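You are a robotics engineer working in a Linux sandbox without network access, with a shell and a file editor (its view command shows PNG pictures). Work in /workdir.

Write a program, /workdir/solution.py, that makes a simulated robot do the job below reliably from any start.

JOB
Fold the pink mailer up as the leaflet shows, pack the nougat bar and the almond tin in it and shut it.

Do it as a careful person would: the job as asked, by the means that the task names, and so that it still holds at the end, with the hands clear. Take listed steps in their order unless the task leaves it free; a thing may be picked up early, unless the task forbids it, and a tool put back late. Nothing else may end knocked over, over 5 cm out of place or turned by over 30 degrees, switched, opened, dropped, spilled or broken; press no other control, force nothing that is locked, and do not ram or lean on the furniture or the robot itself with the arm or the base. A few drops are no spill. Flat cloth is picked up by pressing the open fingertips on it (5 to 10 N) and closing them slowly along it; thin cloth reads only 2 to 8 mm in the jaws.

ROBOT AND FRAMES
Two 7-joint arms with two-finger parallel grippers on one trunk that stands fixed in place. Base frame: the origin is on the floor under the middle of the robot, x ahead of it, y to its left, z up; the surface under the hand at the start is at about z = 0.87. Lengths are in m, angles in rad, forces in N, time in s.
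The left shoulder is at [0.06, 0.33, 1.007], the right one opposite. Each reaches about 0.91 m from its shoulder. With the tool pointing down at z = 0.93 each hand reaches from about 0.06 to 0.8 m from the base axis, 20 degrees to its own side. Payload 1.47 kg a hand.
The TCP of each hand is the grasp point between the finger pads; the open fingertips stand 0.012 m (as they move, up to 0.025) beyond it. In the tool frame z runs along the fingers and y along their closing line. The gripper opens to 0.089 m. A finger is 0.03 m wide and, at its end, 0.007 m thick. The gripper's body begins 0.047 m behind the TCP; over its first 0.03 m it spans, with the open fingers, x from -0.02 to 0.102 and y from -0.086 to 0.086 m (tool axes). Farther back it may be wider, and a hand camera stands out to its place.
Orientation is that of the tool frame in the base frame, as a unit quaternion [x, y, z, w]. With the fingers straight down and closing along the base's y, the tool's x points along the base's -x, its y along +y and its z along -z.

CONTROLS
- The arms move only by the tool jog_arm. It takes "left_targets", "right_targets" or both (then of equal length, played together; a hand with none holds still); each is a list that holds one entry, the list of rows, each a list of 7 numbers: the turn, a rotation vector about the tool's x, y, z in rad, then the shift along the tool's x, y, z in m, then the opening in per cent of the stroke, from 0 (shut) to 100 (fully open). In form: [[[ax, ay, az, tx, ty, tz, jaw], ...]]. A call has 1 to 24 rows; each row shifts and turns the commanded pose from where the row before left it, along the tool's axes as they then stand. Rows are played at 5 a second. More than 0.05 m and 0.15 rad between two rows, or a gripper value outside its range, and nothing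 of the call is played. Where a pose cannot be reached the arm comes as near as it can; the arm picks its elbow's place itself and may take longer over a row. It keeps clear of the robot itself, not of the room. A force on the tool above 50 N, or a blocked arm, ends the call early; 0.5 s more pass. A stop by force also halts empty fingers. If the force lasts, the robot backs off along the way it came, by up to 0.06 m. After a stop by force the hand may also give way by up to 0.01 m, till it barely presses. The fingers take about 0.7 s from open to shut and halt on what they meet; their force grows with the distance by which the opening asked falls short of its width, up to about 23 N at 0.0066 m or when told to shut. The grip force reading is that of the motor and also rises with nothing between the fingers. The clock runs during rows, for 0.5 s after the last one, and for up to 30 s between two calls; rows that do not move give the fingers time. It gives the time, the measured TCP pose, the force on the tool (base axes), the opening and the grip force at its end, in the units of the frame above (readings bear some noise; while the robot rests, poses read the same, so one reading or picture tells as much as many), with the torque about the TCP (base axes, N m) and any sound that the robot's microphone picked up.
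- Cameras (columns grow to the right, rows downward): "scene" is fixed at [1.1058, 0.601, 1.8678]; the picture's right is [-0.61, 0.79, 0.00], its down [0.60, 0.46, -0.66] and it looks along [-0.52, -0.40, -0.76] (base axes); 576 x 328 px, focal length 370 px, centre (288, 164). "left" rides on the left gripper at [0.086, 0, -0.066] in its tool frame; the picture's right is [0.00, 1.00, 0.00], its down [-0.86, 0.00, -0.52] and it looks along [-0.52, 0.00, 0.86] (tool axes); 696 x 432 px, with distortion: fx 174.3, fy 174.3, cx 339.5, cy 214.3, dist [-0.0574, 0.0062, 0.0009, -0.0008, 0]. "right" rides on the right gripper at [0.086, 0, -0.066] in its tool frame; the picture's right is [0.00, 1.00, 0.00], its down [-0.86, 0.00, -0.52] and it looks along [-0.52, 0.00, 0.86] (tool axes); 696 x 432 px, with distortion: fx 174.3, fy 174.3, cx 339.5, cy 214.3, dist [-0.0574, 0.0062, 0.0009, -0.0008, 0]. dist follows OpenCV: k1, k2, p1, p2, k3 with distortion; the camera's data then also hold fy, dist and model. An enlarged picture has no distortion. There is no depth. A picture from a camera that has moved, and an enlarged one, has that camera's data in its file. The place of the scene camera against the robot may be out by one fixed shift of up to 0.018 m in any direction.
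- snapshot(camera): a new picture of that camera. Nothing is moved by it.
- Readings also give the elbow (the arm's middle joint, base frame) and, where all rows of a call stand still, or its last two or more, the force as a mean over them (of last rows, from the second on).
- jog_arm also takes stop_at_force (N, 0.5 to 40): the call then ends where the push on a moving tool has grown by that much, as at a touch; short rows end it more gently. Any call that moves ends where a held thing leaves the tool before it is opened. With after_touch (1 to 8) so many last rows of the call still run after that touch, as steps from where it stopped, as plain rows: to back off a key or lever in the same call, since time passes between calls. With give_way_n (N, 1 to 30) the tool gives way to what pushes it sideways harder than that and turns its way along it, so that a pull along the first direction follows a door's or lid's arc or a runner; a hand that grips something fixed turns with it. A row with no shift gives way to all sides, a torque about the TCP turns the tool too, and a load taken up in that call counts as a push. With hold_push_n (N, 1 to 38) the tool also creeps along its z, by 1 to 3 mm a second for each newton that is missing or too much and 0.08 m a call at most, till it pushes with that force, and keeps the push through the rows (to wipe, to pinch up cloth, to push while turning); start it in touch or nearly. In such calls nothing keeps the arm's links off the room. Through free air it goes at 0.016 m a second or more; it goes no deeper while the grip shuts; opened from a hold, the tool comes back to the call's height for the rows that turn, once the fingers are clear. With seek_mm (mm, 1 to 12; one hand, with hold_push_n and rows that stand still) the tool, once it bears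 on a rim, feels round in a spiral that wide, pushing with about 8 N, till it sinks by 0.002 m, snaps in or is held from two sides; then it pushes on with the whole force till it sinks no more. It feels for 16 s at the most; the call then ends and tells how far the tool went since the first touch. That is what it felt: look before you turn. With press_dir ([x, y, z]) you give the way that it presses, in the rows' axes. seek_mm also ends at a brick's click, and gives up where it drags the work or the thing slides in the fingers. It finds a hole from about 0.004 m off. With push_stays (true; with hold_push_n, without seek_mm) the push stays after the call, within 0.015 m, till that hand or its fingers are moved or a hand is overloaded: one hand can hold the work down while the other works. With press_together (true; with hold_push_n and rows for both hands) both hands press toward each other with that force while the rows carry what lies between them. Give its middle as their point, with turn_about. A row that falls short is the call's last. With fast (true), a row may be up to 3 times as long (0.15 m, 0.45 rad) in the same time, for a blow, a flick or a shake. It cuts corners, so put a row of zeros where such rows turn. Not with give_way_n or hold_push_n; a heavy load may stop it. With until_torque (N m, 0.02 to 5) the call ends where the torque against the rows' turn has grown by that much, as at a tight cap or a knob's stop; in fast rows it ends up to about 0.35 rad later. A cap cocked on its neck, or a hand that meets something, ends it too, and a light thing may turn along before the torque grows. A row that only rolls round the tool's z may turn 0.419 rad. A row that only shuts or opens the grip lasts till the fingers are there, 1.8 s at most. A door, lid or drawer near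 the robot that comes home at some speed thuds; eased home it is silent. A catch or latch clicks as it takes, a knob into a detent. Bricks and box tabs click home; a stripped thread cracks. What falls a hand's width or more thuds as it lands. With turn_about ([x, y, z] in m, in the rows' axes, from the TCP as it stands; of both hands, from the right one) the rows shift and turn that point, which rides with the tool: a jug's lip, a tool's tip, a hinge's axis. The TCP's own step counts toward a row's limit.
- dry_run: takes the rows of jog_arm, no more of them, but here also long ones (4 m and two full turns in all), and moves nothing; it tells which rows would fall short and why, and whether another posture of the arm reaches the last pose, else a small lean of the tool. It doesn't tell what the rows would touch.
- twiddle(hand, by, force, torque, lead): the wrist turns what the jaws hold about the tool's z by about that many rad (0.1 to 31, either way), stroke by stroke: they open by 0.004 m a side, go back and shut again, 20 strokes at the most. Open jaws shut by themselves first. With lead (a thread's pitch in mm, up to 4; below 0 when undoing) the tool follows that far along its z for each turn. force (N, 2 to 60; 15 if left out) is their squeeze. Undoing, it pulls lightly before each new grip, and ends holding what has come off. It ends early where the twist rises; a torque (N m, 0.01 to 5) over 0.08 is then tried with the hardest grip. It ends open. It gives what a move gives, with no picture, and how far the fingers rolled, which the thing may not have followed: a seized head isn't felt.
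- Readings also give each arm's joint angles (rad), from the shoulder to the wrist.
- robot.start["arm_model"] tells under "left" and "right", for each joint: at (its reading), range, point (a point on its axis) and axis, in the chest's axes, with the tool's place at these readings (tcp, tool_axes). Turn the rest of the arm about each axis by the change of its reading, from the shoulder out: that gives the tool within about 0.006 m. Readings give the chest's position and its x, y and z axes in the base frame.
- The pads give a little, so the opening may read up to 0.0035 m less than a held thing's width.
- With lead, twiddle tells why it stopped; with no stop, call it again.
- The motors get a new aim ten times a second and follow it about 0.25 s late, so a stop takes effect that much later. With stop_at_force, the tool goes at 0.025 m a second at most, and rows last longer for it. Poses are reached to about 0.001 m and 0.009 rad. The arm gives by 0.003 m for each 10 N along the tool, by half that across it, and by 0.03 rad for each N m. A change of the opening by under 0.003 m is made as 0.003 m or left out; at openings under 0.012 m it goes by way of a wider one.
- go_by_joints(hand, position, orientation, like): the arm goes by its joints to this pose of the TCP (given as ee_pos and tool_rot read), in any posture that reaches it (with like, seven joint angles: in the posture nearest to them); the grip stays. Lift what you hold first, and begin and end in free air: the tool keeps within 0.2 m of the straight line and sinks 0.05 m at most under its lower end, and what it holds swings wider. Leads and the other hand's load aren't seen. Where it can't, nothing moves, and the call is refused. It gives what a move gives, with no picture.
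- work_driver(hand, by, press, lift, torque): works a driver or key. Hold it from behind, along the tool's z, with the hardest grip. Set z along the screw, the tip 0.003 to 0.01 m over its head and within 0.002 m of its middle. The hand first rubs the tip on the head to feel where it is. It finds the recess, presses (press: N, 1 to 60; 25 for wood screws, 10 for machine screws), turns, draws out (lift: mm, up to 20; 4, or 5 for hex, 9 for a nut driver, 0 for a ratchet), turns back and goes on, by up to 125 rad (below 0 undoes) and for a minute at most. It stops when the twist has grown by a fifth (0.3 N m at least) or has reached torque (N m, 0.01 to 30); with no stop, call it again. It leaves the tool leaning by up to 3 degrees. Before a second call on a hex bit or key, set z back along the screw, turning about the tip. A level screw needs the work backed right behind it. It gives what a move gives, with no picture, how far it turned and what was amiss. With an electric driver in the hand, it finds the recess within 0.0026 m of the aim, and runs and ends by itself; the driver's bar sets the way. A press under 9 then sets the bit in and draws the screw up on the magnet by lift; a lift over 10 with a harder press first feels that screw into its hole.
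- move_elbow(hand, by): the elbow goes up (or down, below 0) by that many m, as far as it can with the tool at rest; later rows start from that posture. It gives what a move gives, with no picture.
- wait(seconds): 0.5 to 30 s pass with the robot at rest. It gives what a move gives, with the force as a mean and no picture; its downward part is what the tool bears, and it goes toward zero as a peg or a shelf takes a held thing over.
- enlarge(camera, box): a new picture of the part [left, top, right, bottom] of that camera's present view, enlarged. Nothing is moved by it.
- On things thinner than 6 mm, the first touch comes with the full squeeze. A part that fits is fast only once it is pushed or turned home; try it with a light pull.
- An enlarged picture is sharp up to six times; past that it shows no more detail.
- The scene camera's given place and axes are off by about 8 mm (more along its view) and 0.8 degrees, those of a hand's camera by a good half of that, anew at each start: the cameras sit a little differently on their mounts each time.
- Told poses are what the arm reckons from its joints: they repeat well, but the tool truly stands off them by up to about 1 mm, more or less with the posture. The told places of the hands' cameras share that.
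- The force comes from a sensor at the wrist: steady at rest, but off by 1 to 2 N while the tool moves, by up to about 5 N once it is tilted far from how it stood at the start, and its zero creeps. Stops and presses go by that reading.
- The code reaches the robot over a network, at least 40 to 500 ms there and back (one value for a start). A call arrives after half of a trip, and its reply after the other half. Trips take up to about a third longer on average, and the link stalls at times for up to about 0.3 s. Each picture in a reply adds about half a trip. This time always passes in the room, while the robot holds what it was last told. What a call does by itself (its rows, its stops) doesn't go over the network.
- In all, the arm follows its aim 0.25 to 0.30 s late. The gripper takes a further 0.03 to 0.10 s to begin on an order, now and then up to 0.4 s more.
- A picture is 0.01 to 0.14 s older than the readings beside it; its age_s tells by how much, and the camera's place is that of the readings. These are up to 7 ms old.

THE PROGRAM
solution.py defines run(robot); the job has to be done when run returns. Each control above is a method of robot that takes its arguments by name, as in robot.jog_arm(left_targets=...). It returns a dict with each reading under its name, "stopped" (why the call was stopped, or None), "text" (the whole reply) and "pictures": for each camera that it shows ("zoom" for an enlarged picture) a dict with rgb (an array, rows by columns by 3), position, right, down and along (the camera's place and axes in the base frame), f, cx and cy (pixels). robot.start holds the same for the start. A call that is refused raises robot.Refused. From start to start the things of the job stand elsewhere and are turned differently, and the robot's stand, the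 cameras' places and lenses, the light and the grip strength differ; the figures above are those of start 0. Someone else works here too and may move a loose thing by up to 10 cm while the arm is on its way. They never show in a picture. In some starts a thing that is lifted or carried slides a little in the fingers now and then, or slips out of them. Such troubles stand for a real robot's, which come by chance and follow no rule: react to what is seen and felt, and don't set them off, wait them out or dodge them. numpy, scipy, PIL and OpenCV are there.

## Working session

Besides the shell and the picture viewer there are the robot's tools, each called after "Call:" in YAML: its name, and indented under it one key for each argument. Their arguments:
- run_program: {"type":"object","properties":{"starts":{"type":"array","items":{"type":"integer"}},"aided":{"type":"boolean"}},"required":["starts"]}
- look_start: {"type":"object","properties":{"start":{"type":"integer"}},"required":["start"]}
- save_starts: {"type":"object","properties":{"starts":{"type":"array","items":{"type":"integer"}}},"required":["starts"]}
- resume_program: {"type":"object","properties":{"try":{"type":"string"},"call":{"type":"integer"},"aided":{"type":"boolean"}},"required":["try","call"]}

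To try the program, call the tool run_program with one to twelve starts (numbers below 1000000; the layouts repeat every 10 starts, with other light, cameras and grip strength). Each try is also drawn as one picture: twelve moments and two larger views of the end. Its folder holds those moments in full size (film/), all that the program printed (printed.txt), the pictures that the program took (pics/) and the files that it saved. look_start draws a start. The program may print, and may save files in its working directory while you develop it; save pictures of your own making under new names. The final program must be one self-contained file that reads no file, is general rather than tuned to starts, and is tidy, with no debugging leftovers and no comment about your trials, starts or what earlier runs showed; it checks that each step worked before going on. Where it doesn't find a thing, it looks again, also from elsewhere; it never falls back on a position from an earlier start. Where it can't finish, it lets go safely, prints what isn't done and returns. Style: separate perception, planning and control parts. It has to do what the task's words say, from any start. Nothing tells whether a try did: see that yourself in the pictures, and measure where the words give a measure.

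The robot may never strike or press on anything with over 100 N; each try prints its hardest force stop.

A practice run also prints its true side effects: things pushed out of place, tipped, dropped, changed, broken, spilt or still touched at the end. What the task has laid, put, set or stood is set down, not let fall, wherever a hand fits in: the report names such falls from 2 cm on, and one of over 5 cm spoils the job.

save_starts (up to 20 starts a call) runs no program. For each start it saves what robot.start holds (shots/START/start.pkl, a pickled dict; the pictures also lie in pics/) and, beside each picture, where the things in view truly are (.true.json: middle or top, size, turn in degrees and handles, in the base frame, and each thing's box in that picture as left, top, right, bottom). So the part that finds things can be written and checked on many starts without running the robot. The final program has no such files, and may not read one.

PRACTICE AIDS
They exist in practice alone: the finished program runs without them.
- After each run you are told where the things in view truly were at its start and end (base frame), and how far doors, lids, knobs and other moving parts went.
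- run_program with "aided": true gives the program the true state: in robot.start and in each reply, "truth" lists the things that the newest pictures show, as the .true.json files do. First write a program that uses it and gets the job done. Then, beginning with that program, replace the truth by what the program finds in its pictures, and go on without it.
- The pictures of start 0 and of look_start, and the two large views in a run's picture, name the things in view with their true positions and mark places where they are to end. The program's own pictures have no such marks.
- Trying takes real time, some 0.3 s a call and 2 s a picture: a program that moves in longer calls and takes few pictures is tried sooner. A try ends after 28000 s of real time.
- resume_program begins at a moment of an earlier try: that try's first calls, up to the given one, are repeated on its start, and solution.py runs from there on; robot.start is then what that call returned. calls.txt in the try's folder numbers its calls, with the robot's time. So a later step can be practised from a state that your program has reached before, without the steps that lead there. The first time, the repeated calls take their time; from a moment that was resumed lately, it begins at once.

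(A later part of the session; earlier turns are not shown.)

```bash
cd /workdir/dev; cat plan.py
```

```text
# ----------------------------------------------------------------------------------------
# Planning: where the fingers go. A waypoint is (TCP, attitude, opening); those planned
# here are in the blank's frame and in millimetres.
# ----------------------------------------------------------------------------------------

ALONG, LIDWARD = np.array([1.0, 0.0, 0.0]), np.array([0.0, 1.0, 0.0])
WALLS = {'front': -1.0, 'back': 1.0}
CREASE_S = 6.0
TIP_CORNERS = np.array([(x * width, y * thick, -back) for x in (-1, 1) for y in (-1, 1)
                        for width, thick, back in ((16.0, 6.5, 0.0), (8.0, 13.5, 8.0))])


def stance(point, attitude, opening, finger=None):
    """The waypoint that has the middle between the fingertips at `point`; with `finger`, a
    direction, the tip of the pad on that side instead."""
    offset = np.array([0.0, 0.0, tip_length(opening)])
    if finger is not None:
        offset[1] = np.sign(attitude[:, 1] @ finger) * opening / 2.0
    return np.asarray(point, float) - attitude @ offset, attitude, opening


def against(point, normal, attitude):
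    """The shut fingertips just touching a surface, their middle over `point`."""
    return stance(point - (TIP_CORNERS @ attitude.T @ normal).min() * normal, attitude, 0.0)


def touching(point, normal, attitude):
    """The shut fingertips just touching a surface, their foremost corner at `point`."""
    corners = TIP_CORNERS @ attitude.T
    depth = corners @ normal
    foremost = np.average(corners, 0, np.exp((depth.min() - depth) / 1.5))
    return stance(point - foremost + (foremost @ normal - depth.min()) * normal, attitude, 0.0)


def moved(waypoint, offset):
    return waypoint[0] + offset, *waypoint[1:]


def on_panel(name, angles, flat_point):
    """Where a point of the flat blank lies once its panel is folded."""
    rot, shift = fold(angles)[name]
    return rot @ np.asarray(flat_point, float) + shift


def behind(name, angles, flat_point, attitude, gap=0.0):
    """The shut fingertips `gap` off a point of a panel's outer face."""
    normal = -fold(angles)[name][0][:, 2]
    return against(on_panel(name, angles, [*flat_point, -gap]), normal, attitude)


def pushed_to(name, angles, tcp, attitude):
    """The angle to which shut fingertips at this pose have pushed a panel from behind."""
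    panel = PANELS[name]
    rot, shift = fold(angles)[panel.parent]
    corners = (stance(np.zeros(3), attitude, 0.0)[0] * -1.0 + tcp + TIP_CORNERS @ attitude.T - shift) @ rot - panel.pivot
    out, up = corners @ panel.out, corners[:, 2]
    return np.degrees(np.max(np.arctan2(up, out) + np.arcsin(CARD / 2.0 / np.hypot(out, up))))


def steps(first, last, size):
    """Values from `first` (left out) to `last`, no more than `size` apart."""
    return np.linspace(first, last, int(np.ceil(abs(last - first) / size)) + 1)[1:]


def look_up(table, key):
    """The row of a table at `key`, interpolated."""
    return [np.interp(key, list(table), column) for column in zip(*table.values())]


def between(first, last, turn_by, part):
    return Pose(*(first.origin + (last.origin - first.origin) * part), first.yaw + turn_by * part)


# --- sliding the flat blank under a fingertip of each hand

BLANK_MIDDLE, DRAG_RADIUS = 45.0 * LIDWARD, 125.0
DRAG_LINES = ((np.zeros(3), 0.0), (BLANK_MIDDLE, 90.0))
SHIFT_FOLLOWS, TURN_FOLLOWS = 0.85, 0.62
MAX_SHIFT, MAX_TURN, MAX_SKEW = 0.17, 95.0, 55.0


def reaching(hand, places):
    """A tool attitude (base frame) that reaches all these places on the table."""
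    offsets = np.array(places) - SHOULDER[hand]
    bearing = np.degrees(np.arctan2(offsets[:, 1].mean(), offsets[:, 0].mean()))
    lean = np.clip((np.linalg.norm(offsets[:, :2], axis=1).max() - 0.65) * 170.0, 0.0, 22.0)
    return tool_attitude(bearing, lean, bearing + 180.0)


def plan_stroke(blank, goal):
    """Each hand's track (base frame) for one stroke toward `goal`. The blank is first brought to the goal's
    place, where it has room, and turned there. It follows the fingers only in part, so they stand on two
    opposite arms of its cross, where they meet no slit as they creep; and they stay nearly abreast."""
    far = np.linalg.norm(goal.point(BLANK_MIDDLE) - blank.point(BLANK_MIDDLE)) > 0.06
    wanted = 0.0 if far else np.clip(np.degrees(wrap(goal.yaw - blank.yaw)) / TURN_FOLLOWS, -MAX_TURN, MAX_TURN)
    for turn_by in wanted * np.linspace(1.0, 0.0, 11):
        lead = np.degrees(blank.yaw) + turn_by * TURN_FOLLOWS / 2.0
        skew, pivot = min((((lead + line) % 180.0 - 90.0, pivot) for pivot, line in DRAG_LINES), key=lambda entry: abs(entry[0]))
        if abs(skew) + abs(turn_by) / 2.0 <= MAX_SKEW:
            break
    turned = Pose(*blank.origin, blank.yaw + np.radians(turn_by * TURN_FOLLOWS))
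    middle = blank.point(pivot + CARD * UP)
    shift = (goal.point(BLANK_MIDDLE + CARD * UP) - turned.axes @ (BLANK_MIDDLE - pivot) * MM - middle) / SHIFT_FOLLOWS
    shift *= min(1.0, MAX_SHIFT / max(np.linalg.norm(shift), MM))
    middle = middle - shift * (1.0 - SHIFT_FOLLOWS) / 2.0
    parts = np.linspace(0.0, 1.0, 2 + int(abs(turn_by) / 5.0))
    return {hand: [middle + shift * part + DRAG_RADIUS * MM * heading(side + skew + turn_by * (part - 0.5)) for part in parts]
            for hand, side in (('left', 90.0), ('right', -90.0))}


def drag_stance(place, attitude, height):
    """The waypoint (base frame) with the shut fingertips `height` over a place."""
    tcp, _, opening = against(place / MM + height * UP, UP, attitude)
    return tcp * MM, attitude, opening


def viewpoint(hand, target, roll):
    """The waypoint (base frame) from which a hand's camera, rolled by so much, looks down on `target`."""
    bearing = np.degrees(bearing_of(hand, target))
    attitude = tool_attitude(bearing + roll, 18.0, bearing + 180.0)
    return target - attitude @ [0.03, 0.0, 0.33], attitude, None


# --- the long walls: each is pried off the table by the free edge of its last panel

WORK_X = -32.0
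FREE_EDGE = {'front': ('front', -LID_Y), 'back': ('tuck', TUCK_TIP)}


def floor_stance(wall):
    """Holding the floor down, out of the way of this wall."""
    away = -90.0 * WALLS[wall]
    return against(np.array([WORK_X, -15.0 * WALLS[wall], CARD]), UP, tool_attitude(away, 20.0, away))


def lid_stance():
    """Holding the flat lid down while the tuck flap is pried up."""
    return against(np.array([WORK_X, 160.0, CARD]), UP, tool_attitude(-120.0, 25.0, -65.0))


def from_wall(wall, lean):
    return tool_attitude(180.0, lean, 90.0 * WALLS[wall])


def pry_stance(wall, angle, gap=0.0):
    """The face of one pad on the free edge, whose panel is raised by `angle`."""
    name, edge = FREE_EDGE[wall]
    point = on_panel(name, {name: angle}, [WORK_X, edge + gap * WALLS[wall], 0.0])
    return stance(point, from_wall(wall, 5.0), 50.0, WALLS[wall] * LIDWARD)


def scoop_stance(wall, angle, overlap):
    """One pad as a ramp under the free edge, `overlap` in from it."""
    point = on_panel(wall, {wall: angle}, [WORK_X, FREE_EDGE[wall][1] - overlap * WALLS[wall], 0.0])
    point[2] = max(point[2], 6.0)
    return stance(point, from_wall(wall, 38.0), 44.0, WALLS[wall] * LIDWARD)


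def wall_stance(wall, angle, radius, lean=48.0, gap=0.0):
    """The shut fingertips behind a long wall, `radius` from its crease."""
    return behind(wall, {wall: angle}, (WORK_X, WALLS[wall] * (HALF_Y + radius)), from_wall(wall, lean), gap)


# --- the front wall as a handle

HANDLE_X = 52.0


def handle_stance(side, opening):
    """Astride the upright front wall, at the end that leaves this side of the box free."""
    return stance([-SIDES[side] * HANDLE_X, -HALF_Y, 32.0], tool_attitude(90.0 + 90.0 * SIDES[side]), opening)


def carried(held, position, attitude):
    """Where the box is when the hand that holds it at `held` has come to this pose (base frame)."""
    yaw = twist_of(attitude) - twist_of(held[1])
    return Pose(*(position - turn(UP, yaw) @ held[0] * MM)[:2], TABLE_Z, yaw)


def tilted(waypoint, side, angle):
    """A waypoint that rides with the blank as this side is raised about the far side's edge."""
    pivot, rot = -SIDES[side] * SIDE_TIP * ALONG, turn(-SIDES[side] * LIDWARD, np.radians(angle))
    return pivot + rot @ (waypoint[0] - pivot), rot @ waypoint[1], waypoint[2]


# --- ears and side walls


def from_side(side, lean, azimuth=0.0, twist=0.0):
    """A tool that comes from this side of the box, its camera to the front; `azimuth` swings its
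    top toward the lid, and `twist` its camera toward the box."""
    toward = azimuth if side == 'right' else 180.0 - azimuth
    return tool_attitude(-90.0 - twist * SIDES[side], lean, toward)


EAR_PUSH = {'front': {0.0: (90.0, 39.0, 30.0, 24.0, 12.0, 0.0)},
            'back': {35.0: (90.0, 42.0, 17.0, 48.0, 15.0, 25.0), 105.0: (84.0, 39.0, 24.0, 24.0, -12.0, 5.0)}}


def ear_stance(side, wall, angle, gap=0.0):
    """The shut fingertips behind an ear. The back ear is reached under the lid's wing, and pushed low
    down: a higher push tips the back wall, and the ear's corner digs into the side piece."""
    name = f'{side} {wall} ear'
    upright, radius, height, *tool = look_up(EAR_PUSH[wall], angle)
    point = SIDES[side] * (EAR_X + radius - gap / 5.0), WALLS[wall] * (HALF_Y + height)
    return behind(name, {wall: upright, name: angle}, point, from_side(side, *tool), gap)


def chain_stance(side, angle):
    """The shut fingertips under the whole side piece, which is raised by `angle`."""
    name = side + ' outer'
    attitude = from_side(side, np.interp(angle, (30.0, 90.0), (45.0, 33.0)), 0.0, np.interp(angle, (30.0, 90.0), (45.0, 5.0)))
    return behind(name, {name: angle}, (SIDES[side] * (HALF_X + np.interp(angle, (20.0, 60.0), (118.0, 112.0))), -15.0), attitude)


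def roll_stance(side, x, z, lean, opening):
    """Astride the side wall, with the tip of the inner pad at (x, z)."""
    return stance([SIDES[side] * x, 0.0, z], from_side(side, lean), opening, -SIDES[side] * ALONG)


ROLL_X, RIM = 84.85, 65.5
ROLL_OVER = ((98.0, 114.0, 32.0, 20.0), (82.0, 116.0, 29.0, 38.0), (65.0, 111.0, 26.0, 54.0), (50.0, 100.0, 22.0, 64.0),
             (39.0, 85.0, 18.0, 64.0), (34.0, 68.0, 15.0, 61.0))
ROLL_AGAIN = ((105.0, 84.0, 38.0, 66.0), (80.0, 78.0, 36.0, 66.0), (58.0, 78.0, 28.0, 66.0), (34.0, 68.0, 15.0, 61.0))
ROLL_IN = ((37.0, 51.0, 12.0, 56.0), (46.5, 37.5, 8.0, 45.0), (58.5, 30.0, 3.0, 32.0), (68.0, 28.5, -2.0, 22.5))


def nudge_stance(side, lean_of_lid):
    """Behind a lid wing, as if the lid stood on an upright back wall and leant back by so much."""
    return behind(side + ' wing', {'back': 90.0, 'lid': -lean_of_lid}, (SIDES[side] * 116.0, 185.0), from_side(side, 50.0, 5.0, 50.0))


def astride_roll(side, height, opening, lean=0.0):
    return stance([SIDES[side] * ROLL_X, 0.0, height], from_side(side, lean), opening)


def roll_top_stance(side):
    return stance([SIDES[side] * (ROLL_X - 1.0), 0.0, RIM], from_side(side, 0.0), 0.0)


# --- the lid's wings

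TRAY = {'front': 90.0, 'back': 89.0,
        **{f'{side} {part}': 90.0 for side in SIDES for part in ('outer', 'top', 'inner', 'front ear', 'back ear')}}
LID_GIVE = {0.0: 6.0, 35.0: 18.0, 100.0: 16.0, 135.0: 5.0, 156.0: -5.0}
WING_TOOL = {30.0: (58.0, 38.0, 40.0), 80.0: (48.0, 15.0, 40.0), 125.0: (33.0, -10.0, 5.0)}


def wing_stance(side, lid, angle, gap=0.0):
    """A corner of the shut fingertips behind a wing, low down where it has little lever on the lid.
    The lid, at rest at the angle `lid`, still gives way to the push."""
    name = side + ' wing'
    attitude = from_side(side, *look_up(WING_TOOL, angle))
    angles = {**TRAY, 'lid': lid + (0.0 if gap else np.interp(angle, list(LID_GIVE), list(LID_GIVE.values()))), name: angle}
    point = on_panel(name, angles, [SIDES[side] * (WING_X + 28.0), LID_Y + 24.0, -gap])
    return touching(point, -fold(angles)[name][0][:, 2], attitude)


# --- packing: the bar goes along the front wall, the tin behind it

GRIP_HEIGHT = 5.0
BAR_Y = -29.0
SET_PLACE = {BAR: (-3.0, 180.0), TIN: (22.0, -90.0)}
WAY_IN = {BAR: (-200.0, -40.0, 0.0), TIN: (160.0, -90.0, 0.0)}


def grip_frame(item, spot):
    """The frame in which a hand takes an item: across the bar, its camera away from the robot."""
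    bearing = bearing_of(item.hand, spot.origin)
    return Pose(*spot.origin, bearing + wrap(2.0 * (spot.yaw - bearing)) / 2.0 if item is BAR else 0.0)


def grip_stance(opening, height=0.0):
    """Astride an item, in the frame of the spot where it lies."""
    return stance([0.0, 0.0, GRIP_HEIGHT + height], tool_attitude(0.0), opening)


def holding_stance(item, height):
    return *grip_stance(item.width, height)[:2], None


def drawing_stance(inner_y, height=0.0):
    """One pad just outside the front wall, the other inside the box at `inner_y`."""
    outer_y = -HALF_Y - 4.0
    return stance([0.0, (inner_y + outer_y) / 2.0, CARD + 8.0 + height], tool_attitude(180.0), inner_y - outer_y)


# --- the tuck flap and the lid

LID_X = -28.0
LID_LENGTH = TUCK_Y - LID_Y
PIN_LEAN = 14.0


def pin_stance():
    """Both open fingertips on the outer edge of the right side wall, clear of the lid."""
    attitude = tool_attitude(0.0, PIN_LEAN, 0.0)
    return stance(np.array([HALF_X + CARD / 2.0, 0.0, RIM]) + 11.5 * attitude[:, 0], attitude, 60.0)


def from_front(lean):
    return tool_attitude(180.0, lean, -90.0)


def tuck_stance(lid, tuck, opening, depth=28.0):
    """Astride the tuck flap, with the fingertips `depth` in from its free edge."""
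    point = on_panel('tuck', {**TRAY, 'lid': lid, 'tuck': tuck}, [LID_X, TUCK_TIP - depth, CARD / 2.0])
    return stance(point, from_front(TRAY['back'] - 90.0 + lid + tuck), opening)


def lid_point(lid, inset):
    return on_panel('lid', {**TRAY, 'lid': lid}, [LID_X, TUCK_Y - inset, 0.0])


def closing_stance(lid, lean, opening, inset=36.0):
    """The back finger on the lid, `inset` from the tuck flap's crease."""
    return stance(lid_point(lid, inset), from_front(lean), opening, LIDWARD)


def tucking_stance(lid, tuck):
    """The back finger on the lid and the front one holding the tuck flap bent in."""
    chord = lid_point(lid, 36.0) - on_panel('tuck', {**TRAY, 'lid': lid, 'tuck': tuck}, [LID_X, TUCK_Y + 35.0, 0.0])
    return closing_stance(lid, np.degrees(np.arctan2(chord[2], chord[1])), np.linalg.norm(chord))


def swinging_stance(lid):
    """The shut fingertips behind the lid, near the tuck flap's crease."""
    return behind('lid', {**TRAY, 'lid': lid}, (LID_X, TUCK_Y - 22.0), from_front(np.interp(lid, (-30.0, 20.0), (-22.0, -42.0))))


def straddling_stance(lid):
    """The back finger on the lid and the front one well over the tuck flap."""
    return closing_stance(lid, np.interp(lid, (10.0, 45.0), (-46.0, -18.0)), 86.0, np.interp(lid, (0.0, 45.0), (28.0, 36.0)))


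TUCKING = ((45.0, 66.0), (46.0, 78.0), (47.0, 90.0), (49.0, 103.0), (52.0, 116.0))
ENTERING = ((56.0, 117.0), (60.0, 116.0), (64.0, 115.0), (67.0, 113.0))
RELEASING = ((71.0, 21.0, 43.0), (74.0, 10.0, 52.0), (77.0, 0.0, 64.0))


def front_viewpoint():
    """From here the camera sees whether the tuck flap is outside the front wall."""
    return np.array([-20.0, -105.0, 175.0]), tool_attitude(-90.0), None
```

```bash
cd /workdir/dev; sed -n 278,392p job.py
```

```text
    def raise_back_wall(self):
        self.to_wall_station()
        if self.angle('tuck') < 8.0:
            self.hold_down('left', lid_stance())
            self.pry('back')
            self.hands.ease_off('left', 90.0 * UP)
            self.angles['tuck'] = 19.0
        self.hold_down('left', floor_stance('back'))
        if self.angle('back') < 20.0:
            self.scoop('back', [scoop_stance('back', angle, 22.0) for angle in steps(0.0, 55.0, 5.0)], speed=0.08, dwell=8)
            self.step_away('right', 110.0 * LIDWARD + 10.0 * UP, speed=0.08)
        under = wall_stance('back', 14.0, 200.0)
        self.move('right', [moved(under, 60.0 * LIDWARD + 60.0 * UP), moved(under, 60.0 * LIDWARD)], speed=0.12, dwell=1)
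        self.move('right', [under], speed=0.08)
        self.move('right', [wall_stance('back', angle, 200.0) for angle in steps(14.0, 90.0, 6.0)], speed=0.1)
        self.move('right', [wall_stance('back', 92.0, 46.0)], speed=0.1, dwell=1)
        self.overfold_wall('back', 92.0, 152.0)

    # --- the left hand turns and holds the box by its front wall

    def take_handle(self, side):
        """Takes the end of the wall that leaves this side free, or the other if the wrist cannot turn so far."""
        camera = twist_of(self.box.axes @ handle_stance(side, 0.0)[1])
        if abs(wrap(camera - bearing_of('left', self.box.origin))) > np.radians(155.0):
            side = OTHER[side]
        astride = handle_stance(side, 30.0)
        self.hover('left', [moved(astride, 90.0 * UP), moved(astride, 50.0 * UP)])
        self.hands.feel_way('left', self.placed([astride]))
        self.move('left', [handle_stance(side, opening) for opening in (22.0, 14.0, 8.0, 0.0)], dwell=2)
        self.handle = side
        self.check_handle()

    def check_handle(self):
        if not 1.2 < self.hands.opening('left') < 5.0:
            raise Trouble('the front wall is not between the fingers')

    def held(self, opening=0.0):
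        """The left hand's waypoint on the handle as it truly lies in the fingers."""
        tcp, attitude = self.local(*self.hands.aim['left'])
        return np.array([*tcp[:2], handle_stance(self.handle, opening)[0][2]]), attitude, opening

    def drop_handle(self):
        astride = self.held(24.0)
        self.move('left', [astride], dwell=2)
        self.move('left', [moved(astride, 100.0 * UP)], speed=0.12, roughly=True)
        self.handle = None
        self.withdraw('left')

    def carry(self, goal):
        held, bearing = self.held(), bearing_of('left', goal.origin)
        camera = twist_of(self.box.axes @ held[1])
        turn_by = wrap(camera + goal.yaw - self.box.yaw - bearing) - wrap(camera - bearing)
        path = [self.placed([moved(held, 3.0 * UP)], between(self.box, goal, turn_by, part))[0] for part in np.linspace(0.0, 1.0, 13)]
        try:
            self.hands.move('left', path + self.placed([held], goal), speed=0.12, dwell=1, carrying=True)
        finally:
            self.box = carried(held, *self.hands.aim['left'])
        self.check_handle()

    def present(self, side):
        """Brings this side of the box round to the right hand, and holds the box by its other end."""
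        station = SIDE_STATION[side]
        for _ in range(TRIES):
            if self.handle is None:
                self.take_handle(side)
            if not self.box.is_near(station, 10.0, 4.0):
                self.carry(station)
            if self.handle == side:
                self.look()
                grip = self.held()[0] - handle_stance(side, 0.0)[0]
                if np.linalg.norm(grip) < 10.0 and self.box.is_near(station, 15.0, 6.0):
                    return
            self.drop_handle()
            self.look()
        raise Trouble('the box does not stay in the fingers')

    # --- ears, side walls and wings

    def fold_ear(self, side, wall):
        start = ear_stance(side, wall, 0.0, 48.0 if wall == 'back' else 28.0)
        outside = moved(start, 40.0 * SIDES[side] * ALONG)
        self.hover('right', [moved(outside, 70.0 * UP), outside])
        self.move('right', [start], speed=0.15)
        self.move('right', [ear_stance(side, wall, angle) for angle in steps(-10.0, 162.0, 10.0)], speed=0.06, dwell=2)
        self.hands.rest(CREASE_S)
        self.move('right', [ear_stance(side, wall, angle) for angle in steps(162.0, 75.0, 10.0)], speed=0.08)
        self.step_away('right', 60.0 * SIDES[side] * ALONG + 60.0 * UP)

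    def open_ears(self, side):
        return [wall for wall in ('back', 'front') if self.angle(f'{side} {wall} ear') < 76.0]

    def fold_ears(self, side):
        self.present(side)
        for wall in self.open_ears(side):
            self.fold_ear(side, wall)
        self.glance()

    def right_back_wall(self, side):
        """Folding its ears makes the back wall lean back; a push on the lid's wing rights it."""
        start = nudge_stance(side, 75.0)
        outside = moved(start, 60.0 * SIDES[side] * ALONG)
        self.move('right', [moved(outside, -90.0 * LIDWARD + 20.0 * UP), outside, start], speed=0.12)
        self.move('right', [nudge_stance(side, lean) for lean in steps(75.0, 14.0, 10.0)], speed=0.08, dwell=6)
        self.move('right', [nudge_stance(side, lean) for lean in steps(14.0, 50.0, 10.0)], speed=0.06)
        self.step_away('right', 70.0 * SIDES[side] * ALONG)
        self.angles['back'] = TRAY['back']

    def raise_side(self, side, held):
        """The left hand tilts the box for the right one to get under the side piece and lay it over the ears."""
        self.move('left', [tilted(held, side, 7.5)], speed=0.06, carrying=True)
        under = chain_stance(side, 16.0)
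        outside = moved(under, 45.0 * SIDES[side] * ALONG)
        self.hover('right', [moved(outside, 90.0 * UP), outside])
        self.move('right', [under], speed=0.06)
```

```bash
cd /workdir/dev; cat ctl.py; cat geom.py
```

```text
# ----------------------------------------------------------------------------------------
# Control: moving the hands
# ----------------------------------------------------------------------------------------

ROW_S = 0.2
MAX_ROWS = 24
STAY = (None, None, None)
TOUCHED, LOST, SHORT = 'changed by as much', 'left the tool', 'out of reach'


class Trouble(Exception):
    """A step did not go as it should."""


class Hands:
    """Plays tool paths on the robot and keeps track of what each hand was last told."""

    def __init__(self, robot):
        self.robot = robot
        self.reading = robot.start
        self.clicks = 0
        self.models = {hand: ArmModel(robot.start, hand) for hand in HANDS}
        self.aim = {hand: self.pose(hand) for hand in HANDS}
        self.jaw = {hand: min(STROKE, self.opening(hand)) for hand in HANDS}

    def pose(self, hand):
        return (np.array(self.reading[hand + '_ee_pos'], float),
                Rotation.from_quat(self.reading[hand + '_tool_rot']).as_matrix())

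    def opening(self, hand):
        return self.reading[hand + '_opening'] / MM

    def joints(self, hand):
        return np.array(self.reading[hand + '_joint angles'], float)

    def rest(self, seconds):
        self.reading = self.robot.wait(seconds=seconds)

    def take_bearings(self, hand):
        """Go on from where the hand truly is."""
        self.aim[hand] = self.pose(hand)

    def shifted(self, hand, offset):
        """A waypoint `offset` (mm, base axes) from the hand's aim."""
        return self.aim[hand][0] + np.asarray(offset, float) * MM, None, None

    def ease_off(self, hand, offset):
        """Leaves a contact by `offset` (mm, base axes) and takes fresh bearings in free air."""
        self.move(hand, [self.shifted(hand, offset)], speed=0.06, dwell=1, roughly=True)
        self.take_bearings(hand)

    def back_out(self, hand, millimetres):
        """Draws the fingers back along their own length."""
        self.ease_off(hand, -millimetres * self.aim[hand][1][:, 2])

    def spaced(self, hand, path, speed, spin):
        """One waypoint for each row along `path`, a list of (position, attitude, opening) in
        which None stands for "as before"."""
        marks = [(*self.aim[hand], self.jaw[hand])]
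        for waypoint in path:
            position, attitude, jaw = marks[-1]
            goal, goal_attitude, goal_jaw = (old if new is None else new for old, new in zip(marks[-1], waypoint))
            swing, twist = swing_of(attitude), twist_of(attitude)
            more_swing = swing_of(goal_attitude) - swing
            more_twist = self.roll_between(hand, (position, attitude), (goal, goal_attitude))
            count = int(np.ceil(max(1.0, np.linalg.norm(goal - position) / (speed * ROW_S),
                                    (np.linalg.norm(more_swing) + abs(more_twist)) / (spin * ROW_S)) - 1e-6))
            for part in np.arange(1, count + 1) / count:
                turned = from_rotvec(swing + more_swing * part) @ tool_attitude(np.degrees(twist + more_twist * part))
                marks.append((position + (goal - position) * part, turned, jaw + (goal_jaw - jaw) * part))
        return marks[1:]

    def rows(self, hand, marks):
        rows = []
        for (position, attitude, *_), (goal, goal_attitude, jaw) in zip([self.aim[hand]] + marks, marks):
            row = *rotvec(attitude.T @ goal_attitude), *(attitude.T @ (goal - position)), np.clip(100.0 * jaw / STROKE, 0.0, 100.0)
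            rows.append([float(value) if abs(value) > 1e-9 else 0.0 for value in row])
        return rows

    @staticmethod
    def roll_between(hand, first, second):
        """The roll from one pose to another that does not wind the last joint past its stop."""
        short = wrap(twist_of(second[1]) - twist_of(first[1]))
        if abs(short) < 0.6:
            return short

        def unwound(position, attitude):
            bearing = bearing_of(hand, position - 0.25 * attitude[:, 2])
            return bearing + wrap(twist_of(attitude) - bearing)

        return unwound(*second) - unwound(*first)

    def move(self, hand, path, **options):
        """Moves one hand along a path; tells whether a touch that was asked for ended it."""
        return self.move_together({hand: path}, **options)

    def move_together(self, paths, speed=0.2, spin=0.7, dwell=0, carrying=False, roughly=False, **options):
        """Fingers that touch card on both sides count for the robot as holding it, so its report of a lost
        grip is heeded only while `carrying`. A path that is to be followed `roughly` goes on where it falls short."""
        restarts = 0
        paths = {hand: list(path) + [STAY] * dwell for hand, path in paths.items()}
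        while any(paths.values()):
            paths = {hand: self.spaced(hand, path or [STAY], speed, spin) for hand, path in paths.items()}
            length = max(map(len, paths.values()))
            paths = {hand: marks + marks[-1:] * (length - len(marks)) for hand, marks in paths.items()}
            played = length // -(-length // MAX_ROWS)
            stopped = self.play({hand: marks[:played] for hand, marks in paths.items()}, options)
            if stopped and TOUCHED in stopped:
                return True
            if stopped:
                restarts += 1
                if restarts > 6 or not (LOST in stopped and not carrying or SHORT in stopped and roughly):
                    raise Trouble(stopped)
                row = re.search(r'row (\d+)', stopped)
                played = (int(row.group(1)) if row else played) + (1 if SHORT in stopped else -1)
            paths = {hand: marks[played:] for hand, marks in paths.items()}
        return False

    def play(self, paths, options):
        """One call to the arms; gives the reason why it was stopped, or None."""
        targets = {hand + '_targets': [self.rows(hand, marks)] for hand, marks in paths.items()}
        try:
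            self.reading = self.robot.jog_arm(**targets, **options)
        except self.robot.Refused as refusal:
            raise Trouble(str(refusal)) from refusal
        lines = self.reading['text'].splitlines()
        self.clicks += sum(line.count('click') for line in lines if line.startswith('heard'))
        stopped = self.reading['stopped'] or next((line for line in lines if SHORT in line), None)
        for hand, marks in paths.items():
            self.aim[hand], self.jaw[hand] = marks[-1][:2], marks[-1][2]
            if stopped or 'hold_push_n' in options:
                self.take_bearings(hand)
        return stopped

    def feel_way(self, hand, path, newtons=8.0, **options):
        """Moves slowly along a path on which nothing should be."""
        if self.move(hand, path, stop_at_force=newtons, **options):
            raise Trouble(f'something is in the way of the {hand} hand')

    def push(self, hand, path, direction, newtons, **options):
        """Moves along a path while pushing toward `direction` (base axes) with a steady force."""
        way = self.aim[hand][1].T @ unit(direction)
        return self.move(hand, path, hold_push_n=float(newtons), press_dir=[float(v) for v in way], **options)

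    def go_plainly(self, hand, position, attitude):
        """Goes to a pose in the arm's plain posture, unless the arm has much that posture already or cannot."""
        plain = self.models[hand].posture(position, attitude)
        if plain is None or np.abs(plain - self.joints(hand)).max() < 0.3:
            return
        try:
            self.reading = self.robot.go_by_joints(hand=hand, position=position.tolist(), like=plain.tolist(),
                                                   orientation=Rotation.from_matrix(attitude).as_quat().tolist())
        except self.robot.Refused:
            return
        self.take_bearings(hand)
import re
from collections import namedtuple
from contextlib import suppress

import cv2
import numpy as np
from scipy.spatial.transform import Rotation

MM = 0.001
UP = np.array([0.0, 0.0, 1.0])
TABLE_Z = 0.87


def unit(v):
    v = np.asarray(v, float)
    return v / np.linalg.norm(v)


def turn(axis, angle):
    """Rotation matrix for `angle` rad about the unit vector `axis`."""
    x, y, z = axis
    k = np.array([[0.0, -z, y], [z, 0.0, -x], [-y, x, 0.0]])
    return np.eye(3) + np.sin(angle) * k + (1.0 - np.cos(angle)) * k @ k


def rotvec(matrix):
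    return Rotation.from_matrix(matrix).as_rotvec()


def from_rotvec(w):
    angle = np.linalg.norm(w)
    return np.eye(3) if angle < 1e-12 else turn(np.asarray(w) / angle, angle)


def wrap(angle):
    return (angle + np.pi) % (2.0 * np.pi) - np.pi


def heading(degrees):
    a = np.radians(degrees)
    return np.array([np.cos(a), np.sin(a), 0.0])


def tool_attitude(camera, lean=0.0, toward=0.0):
    """A tool that points down with its camera at heading `camera`, its top then leant
    by `lean` toward the heading `toward` (all in degrees)."""
    x = heading(camera)
    upright = np.column_stack([x, np.cross(-UP, x), -UP])
    return turn(heading(toward + 90.0), np.radians(lean)) @ upright


class Pose:
    """A frame lying on the table: origin and yaw."""

    def __init__(self, x, y, z, yaw):
        self.origin = np.array([x, y, z], float)
        self.yaw = float(wrap(yaw))
        self.axes = turn(UP, self.yaw)

    def point(self, millimetres):
        return self.origin + np.asarray(millimetres, float) @ self.axes.T * MM

    def local(self, point):
        return (np.asarray(point) - self.origin) @ self.axes / MM

    def is_near(self, other, millimetres, degrees):
        return np.linalg.norm(self.local(other.origin)) < millimetres and abs(wrap(other.yaw - self.yaw)) < np.radians(degrees)


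# ----------------------------------------------------------------------------------------
# The mailer. Millimetres in the blank's own frame: the origin is under the middle of the
# floor panel, y points toward the lid and x along the long walls.
# ----------------------------------------------------------------------------------------

CARD = 2.7
HALF_X, HALF_Y, WALL = 88.4, 56.5, 62.7
EAR_X, EAR_TIP = 85.0, 137.5
TOP_X, INNER_X, SIDE_TIP = 151.2, 158.3, 219.0
LID_Y, TUCK_Y, TUCK_TIP = 119.2, 228.9, 287.0
WING_X, WING_TIP = 77.2, 131.0
SIDES = {'right': 1, 'left': -1}


class Panel:
    """A flat piece that hangs on `parent` by a crease through `pivot`; `out` points from
    the crease into the piece while the blank is flat."""

    def __init__(self, parent, pivot, out, outline):
        self.parent = parent
        self.pivot = np.array([*pivot, CARD / 2.0])
        self.out = np.array([*out, 0.0])
        self.axis = np.cross(self.out, UP)
        self.outline = np.array(outline, float)


def cut_blank():
    def both(half):
        return half + [(-x, y) for x, y in reversed(half)]

    notch = [(11.0 * np.cos(a), -LID_Y + 11.0 * np.sin(a)) for a in np.linspace(0, np.pi / 2, 4)[:3]]
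    corner = [(52.5 + 20.0 * np.cos(a), 267.0 + 20.0 * np.sin(a)) for a in np.linspace(0, np.pi / 2, 5)]
    panels = {
        'floor': Panel(None, (0, 0), (0, 1), both([(HALF_X, -HALF_Y), (HALF_X, HALF_Y)])),
        'front': Panel('floor', (0, -HALF_Y), (0, -1), both([(EAR_X, -HALF_Y), (EAR_X, -LID_Y)] + notch)),
        'back': Panel('floor', (0, HALF_Y), (0, 1), both([(EAR_X, HALF_Y), (EAR_X, LID_Y)])),
        'lid': Panel('back', (0, LID_Y), (0, 1), both([(WING_X, LID_Y), (WING_X, TUCK_Y)])),
        'tuck': Panel('lid', (0, TUCK_Y), (0, 1), both([(72.5, TUCK_Y)] + corner)),
    }
    ear = [(EAR_X, 59.5), (134.0, 59.5), (EAR_TIP, 63.0), (EAR_TIP, 101.0), (112.0, 116.0), (EAR_X, 117.5)]
    wing = [(WING_X, 121.5), (90.0, 124.5), (105.0, 133.0), (119.0, 149.0), (WING_TIP, 168.0),
            (WING_TIP, 203.0), (WING_X, 222.0)]
    inner = [(INNER_X, 54.5), (SIDE_TIP, 51.7), (SIDE_TIP, 41.0), (222.0, 40.0), (222.0, 20.0), (SIDE_TIP, 19.0)]
    inner += [(x, -y) for x, y in reversed(inner)]
    for side, s in SIDES.items():
        def strip(x0, y0, x1, y1):
            return [(s * x0, -y0), (s * x1, -y1), (s * x1, y1), (s * x0, y0)]

        panels[side + ' outer'] = Panel('floor', (s * HALF_X, 0), (s, 0), strip(HALF_X, 58.3, TOP_X, 58.3))
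        panels[side + ' top'] = Panel(side + ' outer', (s * TOP_X, 0), (s, 0), strip(TOP_X, 54.5, INNER_X, 54.5))
        panels[side + ' inner'] = Panel(side + ' top', (s * INNER_X, 0), (s, 0), [(s * x, y) for x, y in inner])
        panels[side + ' wing'] = Panel('lid', (s * WING_X, 0), (s, 0), [(s * x, y) for x, y in wing])
        for wall, e in (('front', -1), ('back', 1)):
            panels[f'{side} {wall} ear'] = Panel(wall, (s * EAR_X, 0), (s, 0), [(s * x, e * y) for x, y in ear])
    return panels


PANELS = cut_blank()


def fold(angles):
    """For each panel the (rotation, shift) that takes it from the flat blank to its place
    at these crease angles (degrees; creases not named are flat)."""
    placed = {'floor': (np.eye(3), np.zeros(3))}
    for name, panel in PANELS.items():
        if panel.parent:
            rot, shift = placed[panel.parent]
            own = turn(panel.axis, np.radians(angles.get(name, 0.0)))
            placed[name] = (rot @ own, rot @ (panel.pivot - own @ panel.pivot) + shift)
    return placed


Item = namedtuple('Item', 'name length width height hand')
BAR = Item('nougat bar', 115.0, 36.0, 19.0, 'right')
TIN = Item('almond tin', 55.0, 55.0, 20.0, 'left')


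# ----------------------------------------------------------------------------------------
# The robot's shape
# ----------------------------------------------------------------------------------------

HANDS = ('left', 'right')
STROKE = 88.9
ELBOW_IN = {'left': 0.3, 'right': 0.0}
SHOULDER = {'left': np.array([0.06, 0.33, 1.007]), 'right': np.array([0.06, -0.33, 1.007])}


def bearing_of(hand, point):
    """The heading (rad) from a hand's shoulder to a point."""
    x, y, _ = point - SHOULDER[hand]
    return np.arctan2(y, x)


def tip_length(opening):
    """How far the fingertips stand beyond the TCP at this opening (both in mm)."""
    return np.sqrt(55.0 ** 2 - (opening / 2.0 - 9.0) ** 2) - 29.8


class ArmModel:
    """Kinematics of one arm, from the robot's own description of its joints."""

    def __init__(self, start, hand):
        model = start['arm_model'][hand]
        chest, axes = np.array(start['chest position']), np.array(start['chest axes']).T
        self.elbow_in = ELBOW_IN[hand]
        self.zero = np.array(model['at'])
        self.limits = np.array(model['range'])
        self.points = np.array(model['point']) @ axes.T + chest
        self.axes = np.array([unit(a) for a in np.array(model['axis']) @ axes.T])
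        self.tcp = axes @ np.array(model['tcp']) + chest
        self.attitude = Rotation.from_matrix(axes @ np.array(model['tool_axes']).T).as_matrix()

    def forward(self, joints):
        """TCP, tool attitude, and a point and the direction of each joint's axis."""
        rot, shift, points, axes = np.eye(3), np.zeros(3), [], []
        for point, axis, angle in zip(self.points, self.axes, joints - self.zero):
            points.append(rot @ point + shift)
            axes.append(rot @ axis)
            own = turn(axis, angle)
            rot, shift = rot @ own, rot @ (point - own @ point) + shift
        return rot @ self.tcp + shift, rot @ self.attitude, np.array(points), np.array(axes)

    def inverse(self, position, attitude, joints, easy=None):
        """Joints near `joints` for this pose, drawn toward `easy`; None if out of reach."""
        joints = np.array(joints, float)
        for step in range(60):
            tcp, rot, points, axes = self.forward(joints)
            error = np.r_[position - tcp, 0.3 * rotvec(attitude @ rot.T)]
            settling = easy is None or step >= 20
            if settling and np.linalg.norm(error) < 3e-4:
                return joints
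            jacobian = np.vstack([np.cross(axes, tcp - points).T, 0.3 * axes.T])
            solver = jacobian.T @ np.linalg.inv(jacobian @ jacobian.T + 1e-4 * np.eye(6))
            change = solver @ error
            if not settling:
                change += (np.eye(7) - solver @ jacobian) @ (0.3 * (easy - joints))
            change *= min(1.0, 0.4 / max(np.abs(change).max(), 1e-9))
            joints = np.clip(joints + change, self.limits[:, 0] + 0.05, self.limits[:, 1] - 0.05)
        return None

    def posture(self, position, attitude):
        """The plain posture for a pose, or None: the elbow up and, on the leaflet's side, a little inward."""
        offset = position - self.points[0]
        bearing = np.arctan2(offset[1], offset[0])
        sense = np.sign(self.axes[0][2])
        roll = sense * wrap(bearing - twist_of(attitude))
        easy = np.array([sense * bearing + self.elbow_in, 0.2, -self.elbow_in, 1.5, 0.0, 1.4, np.clip(roll, -2.8, 2.8)])
        return self.inverse(position, attitude, easy, easy)


def swing_of(attitude):
    """The rotation vector that leans a tool pointing down into this attitude."""
    axis = np.cross(-UP, attitude[:, 2])
    size = np.linalg.norm(axis)
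    return axis if size < 1e-9 else axis / size * np.arctan2(size, -attitude[2, 2])


def twist_of(attitude):
    """The heading (rad) of the tool's camera once the lean is taken out."""
    x = from_rotvec(swing_of(attitude)).T @ attitude[:, 0]
    return np.arctan2(x[1], x[0])
```

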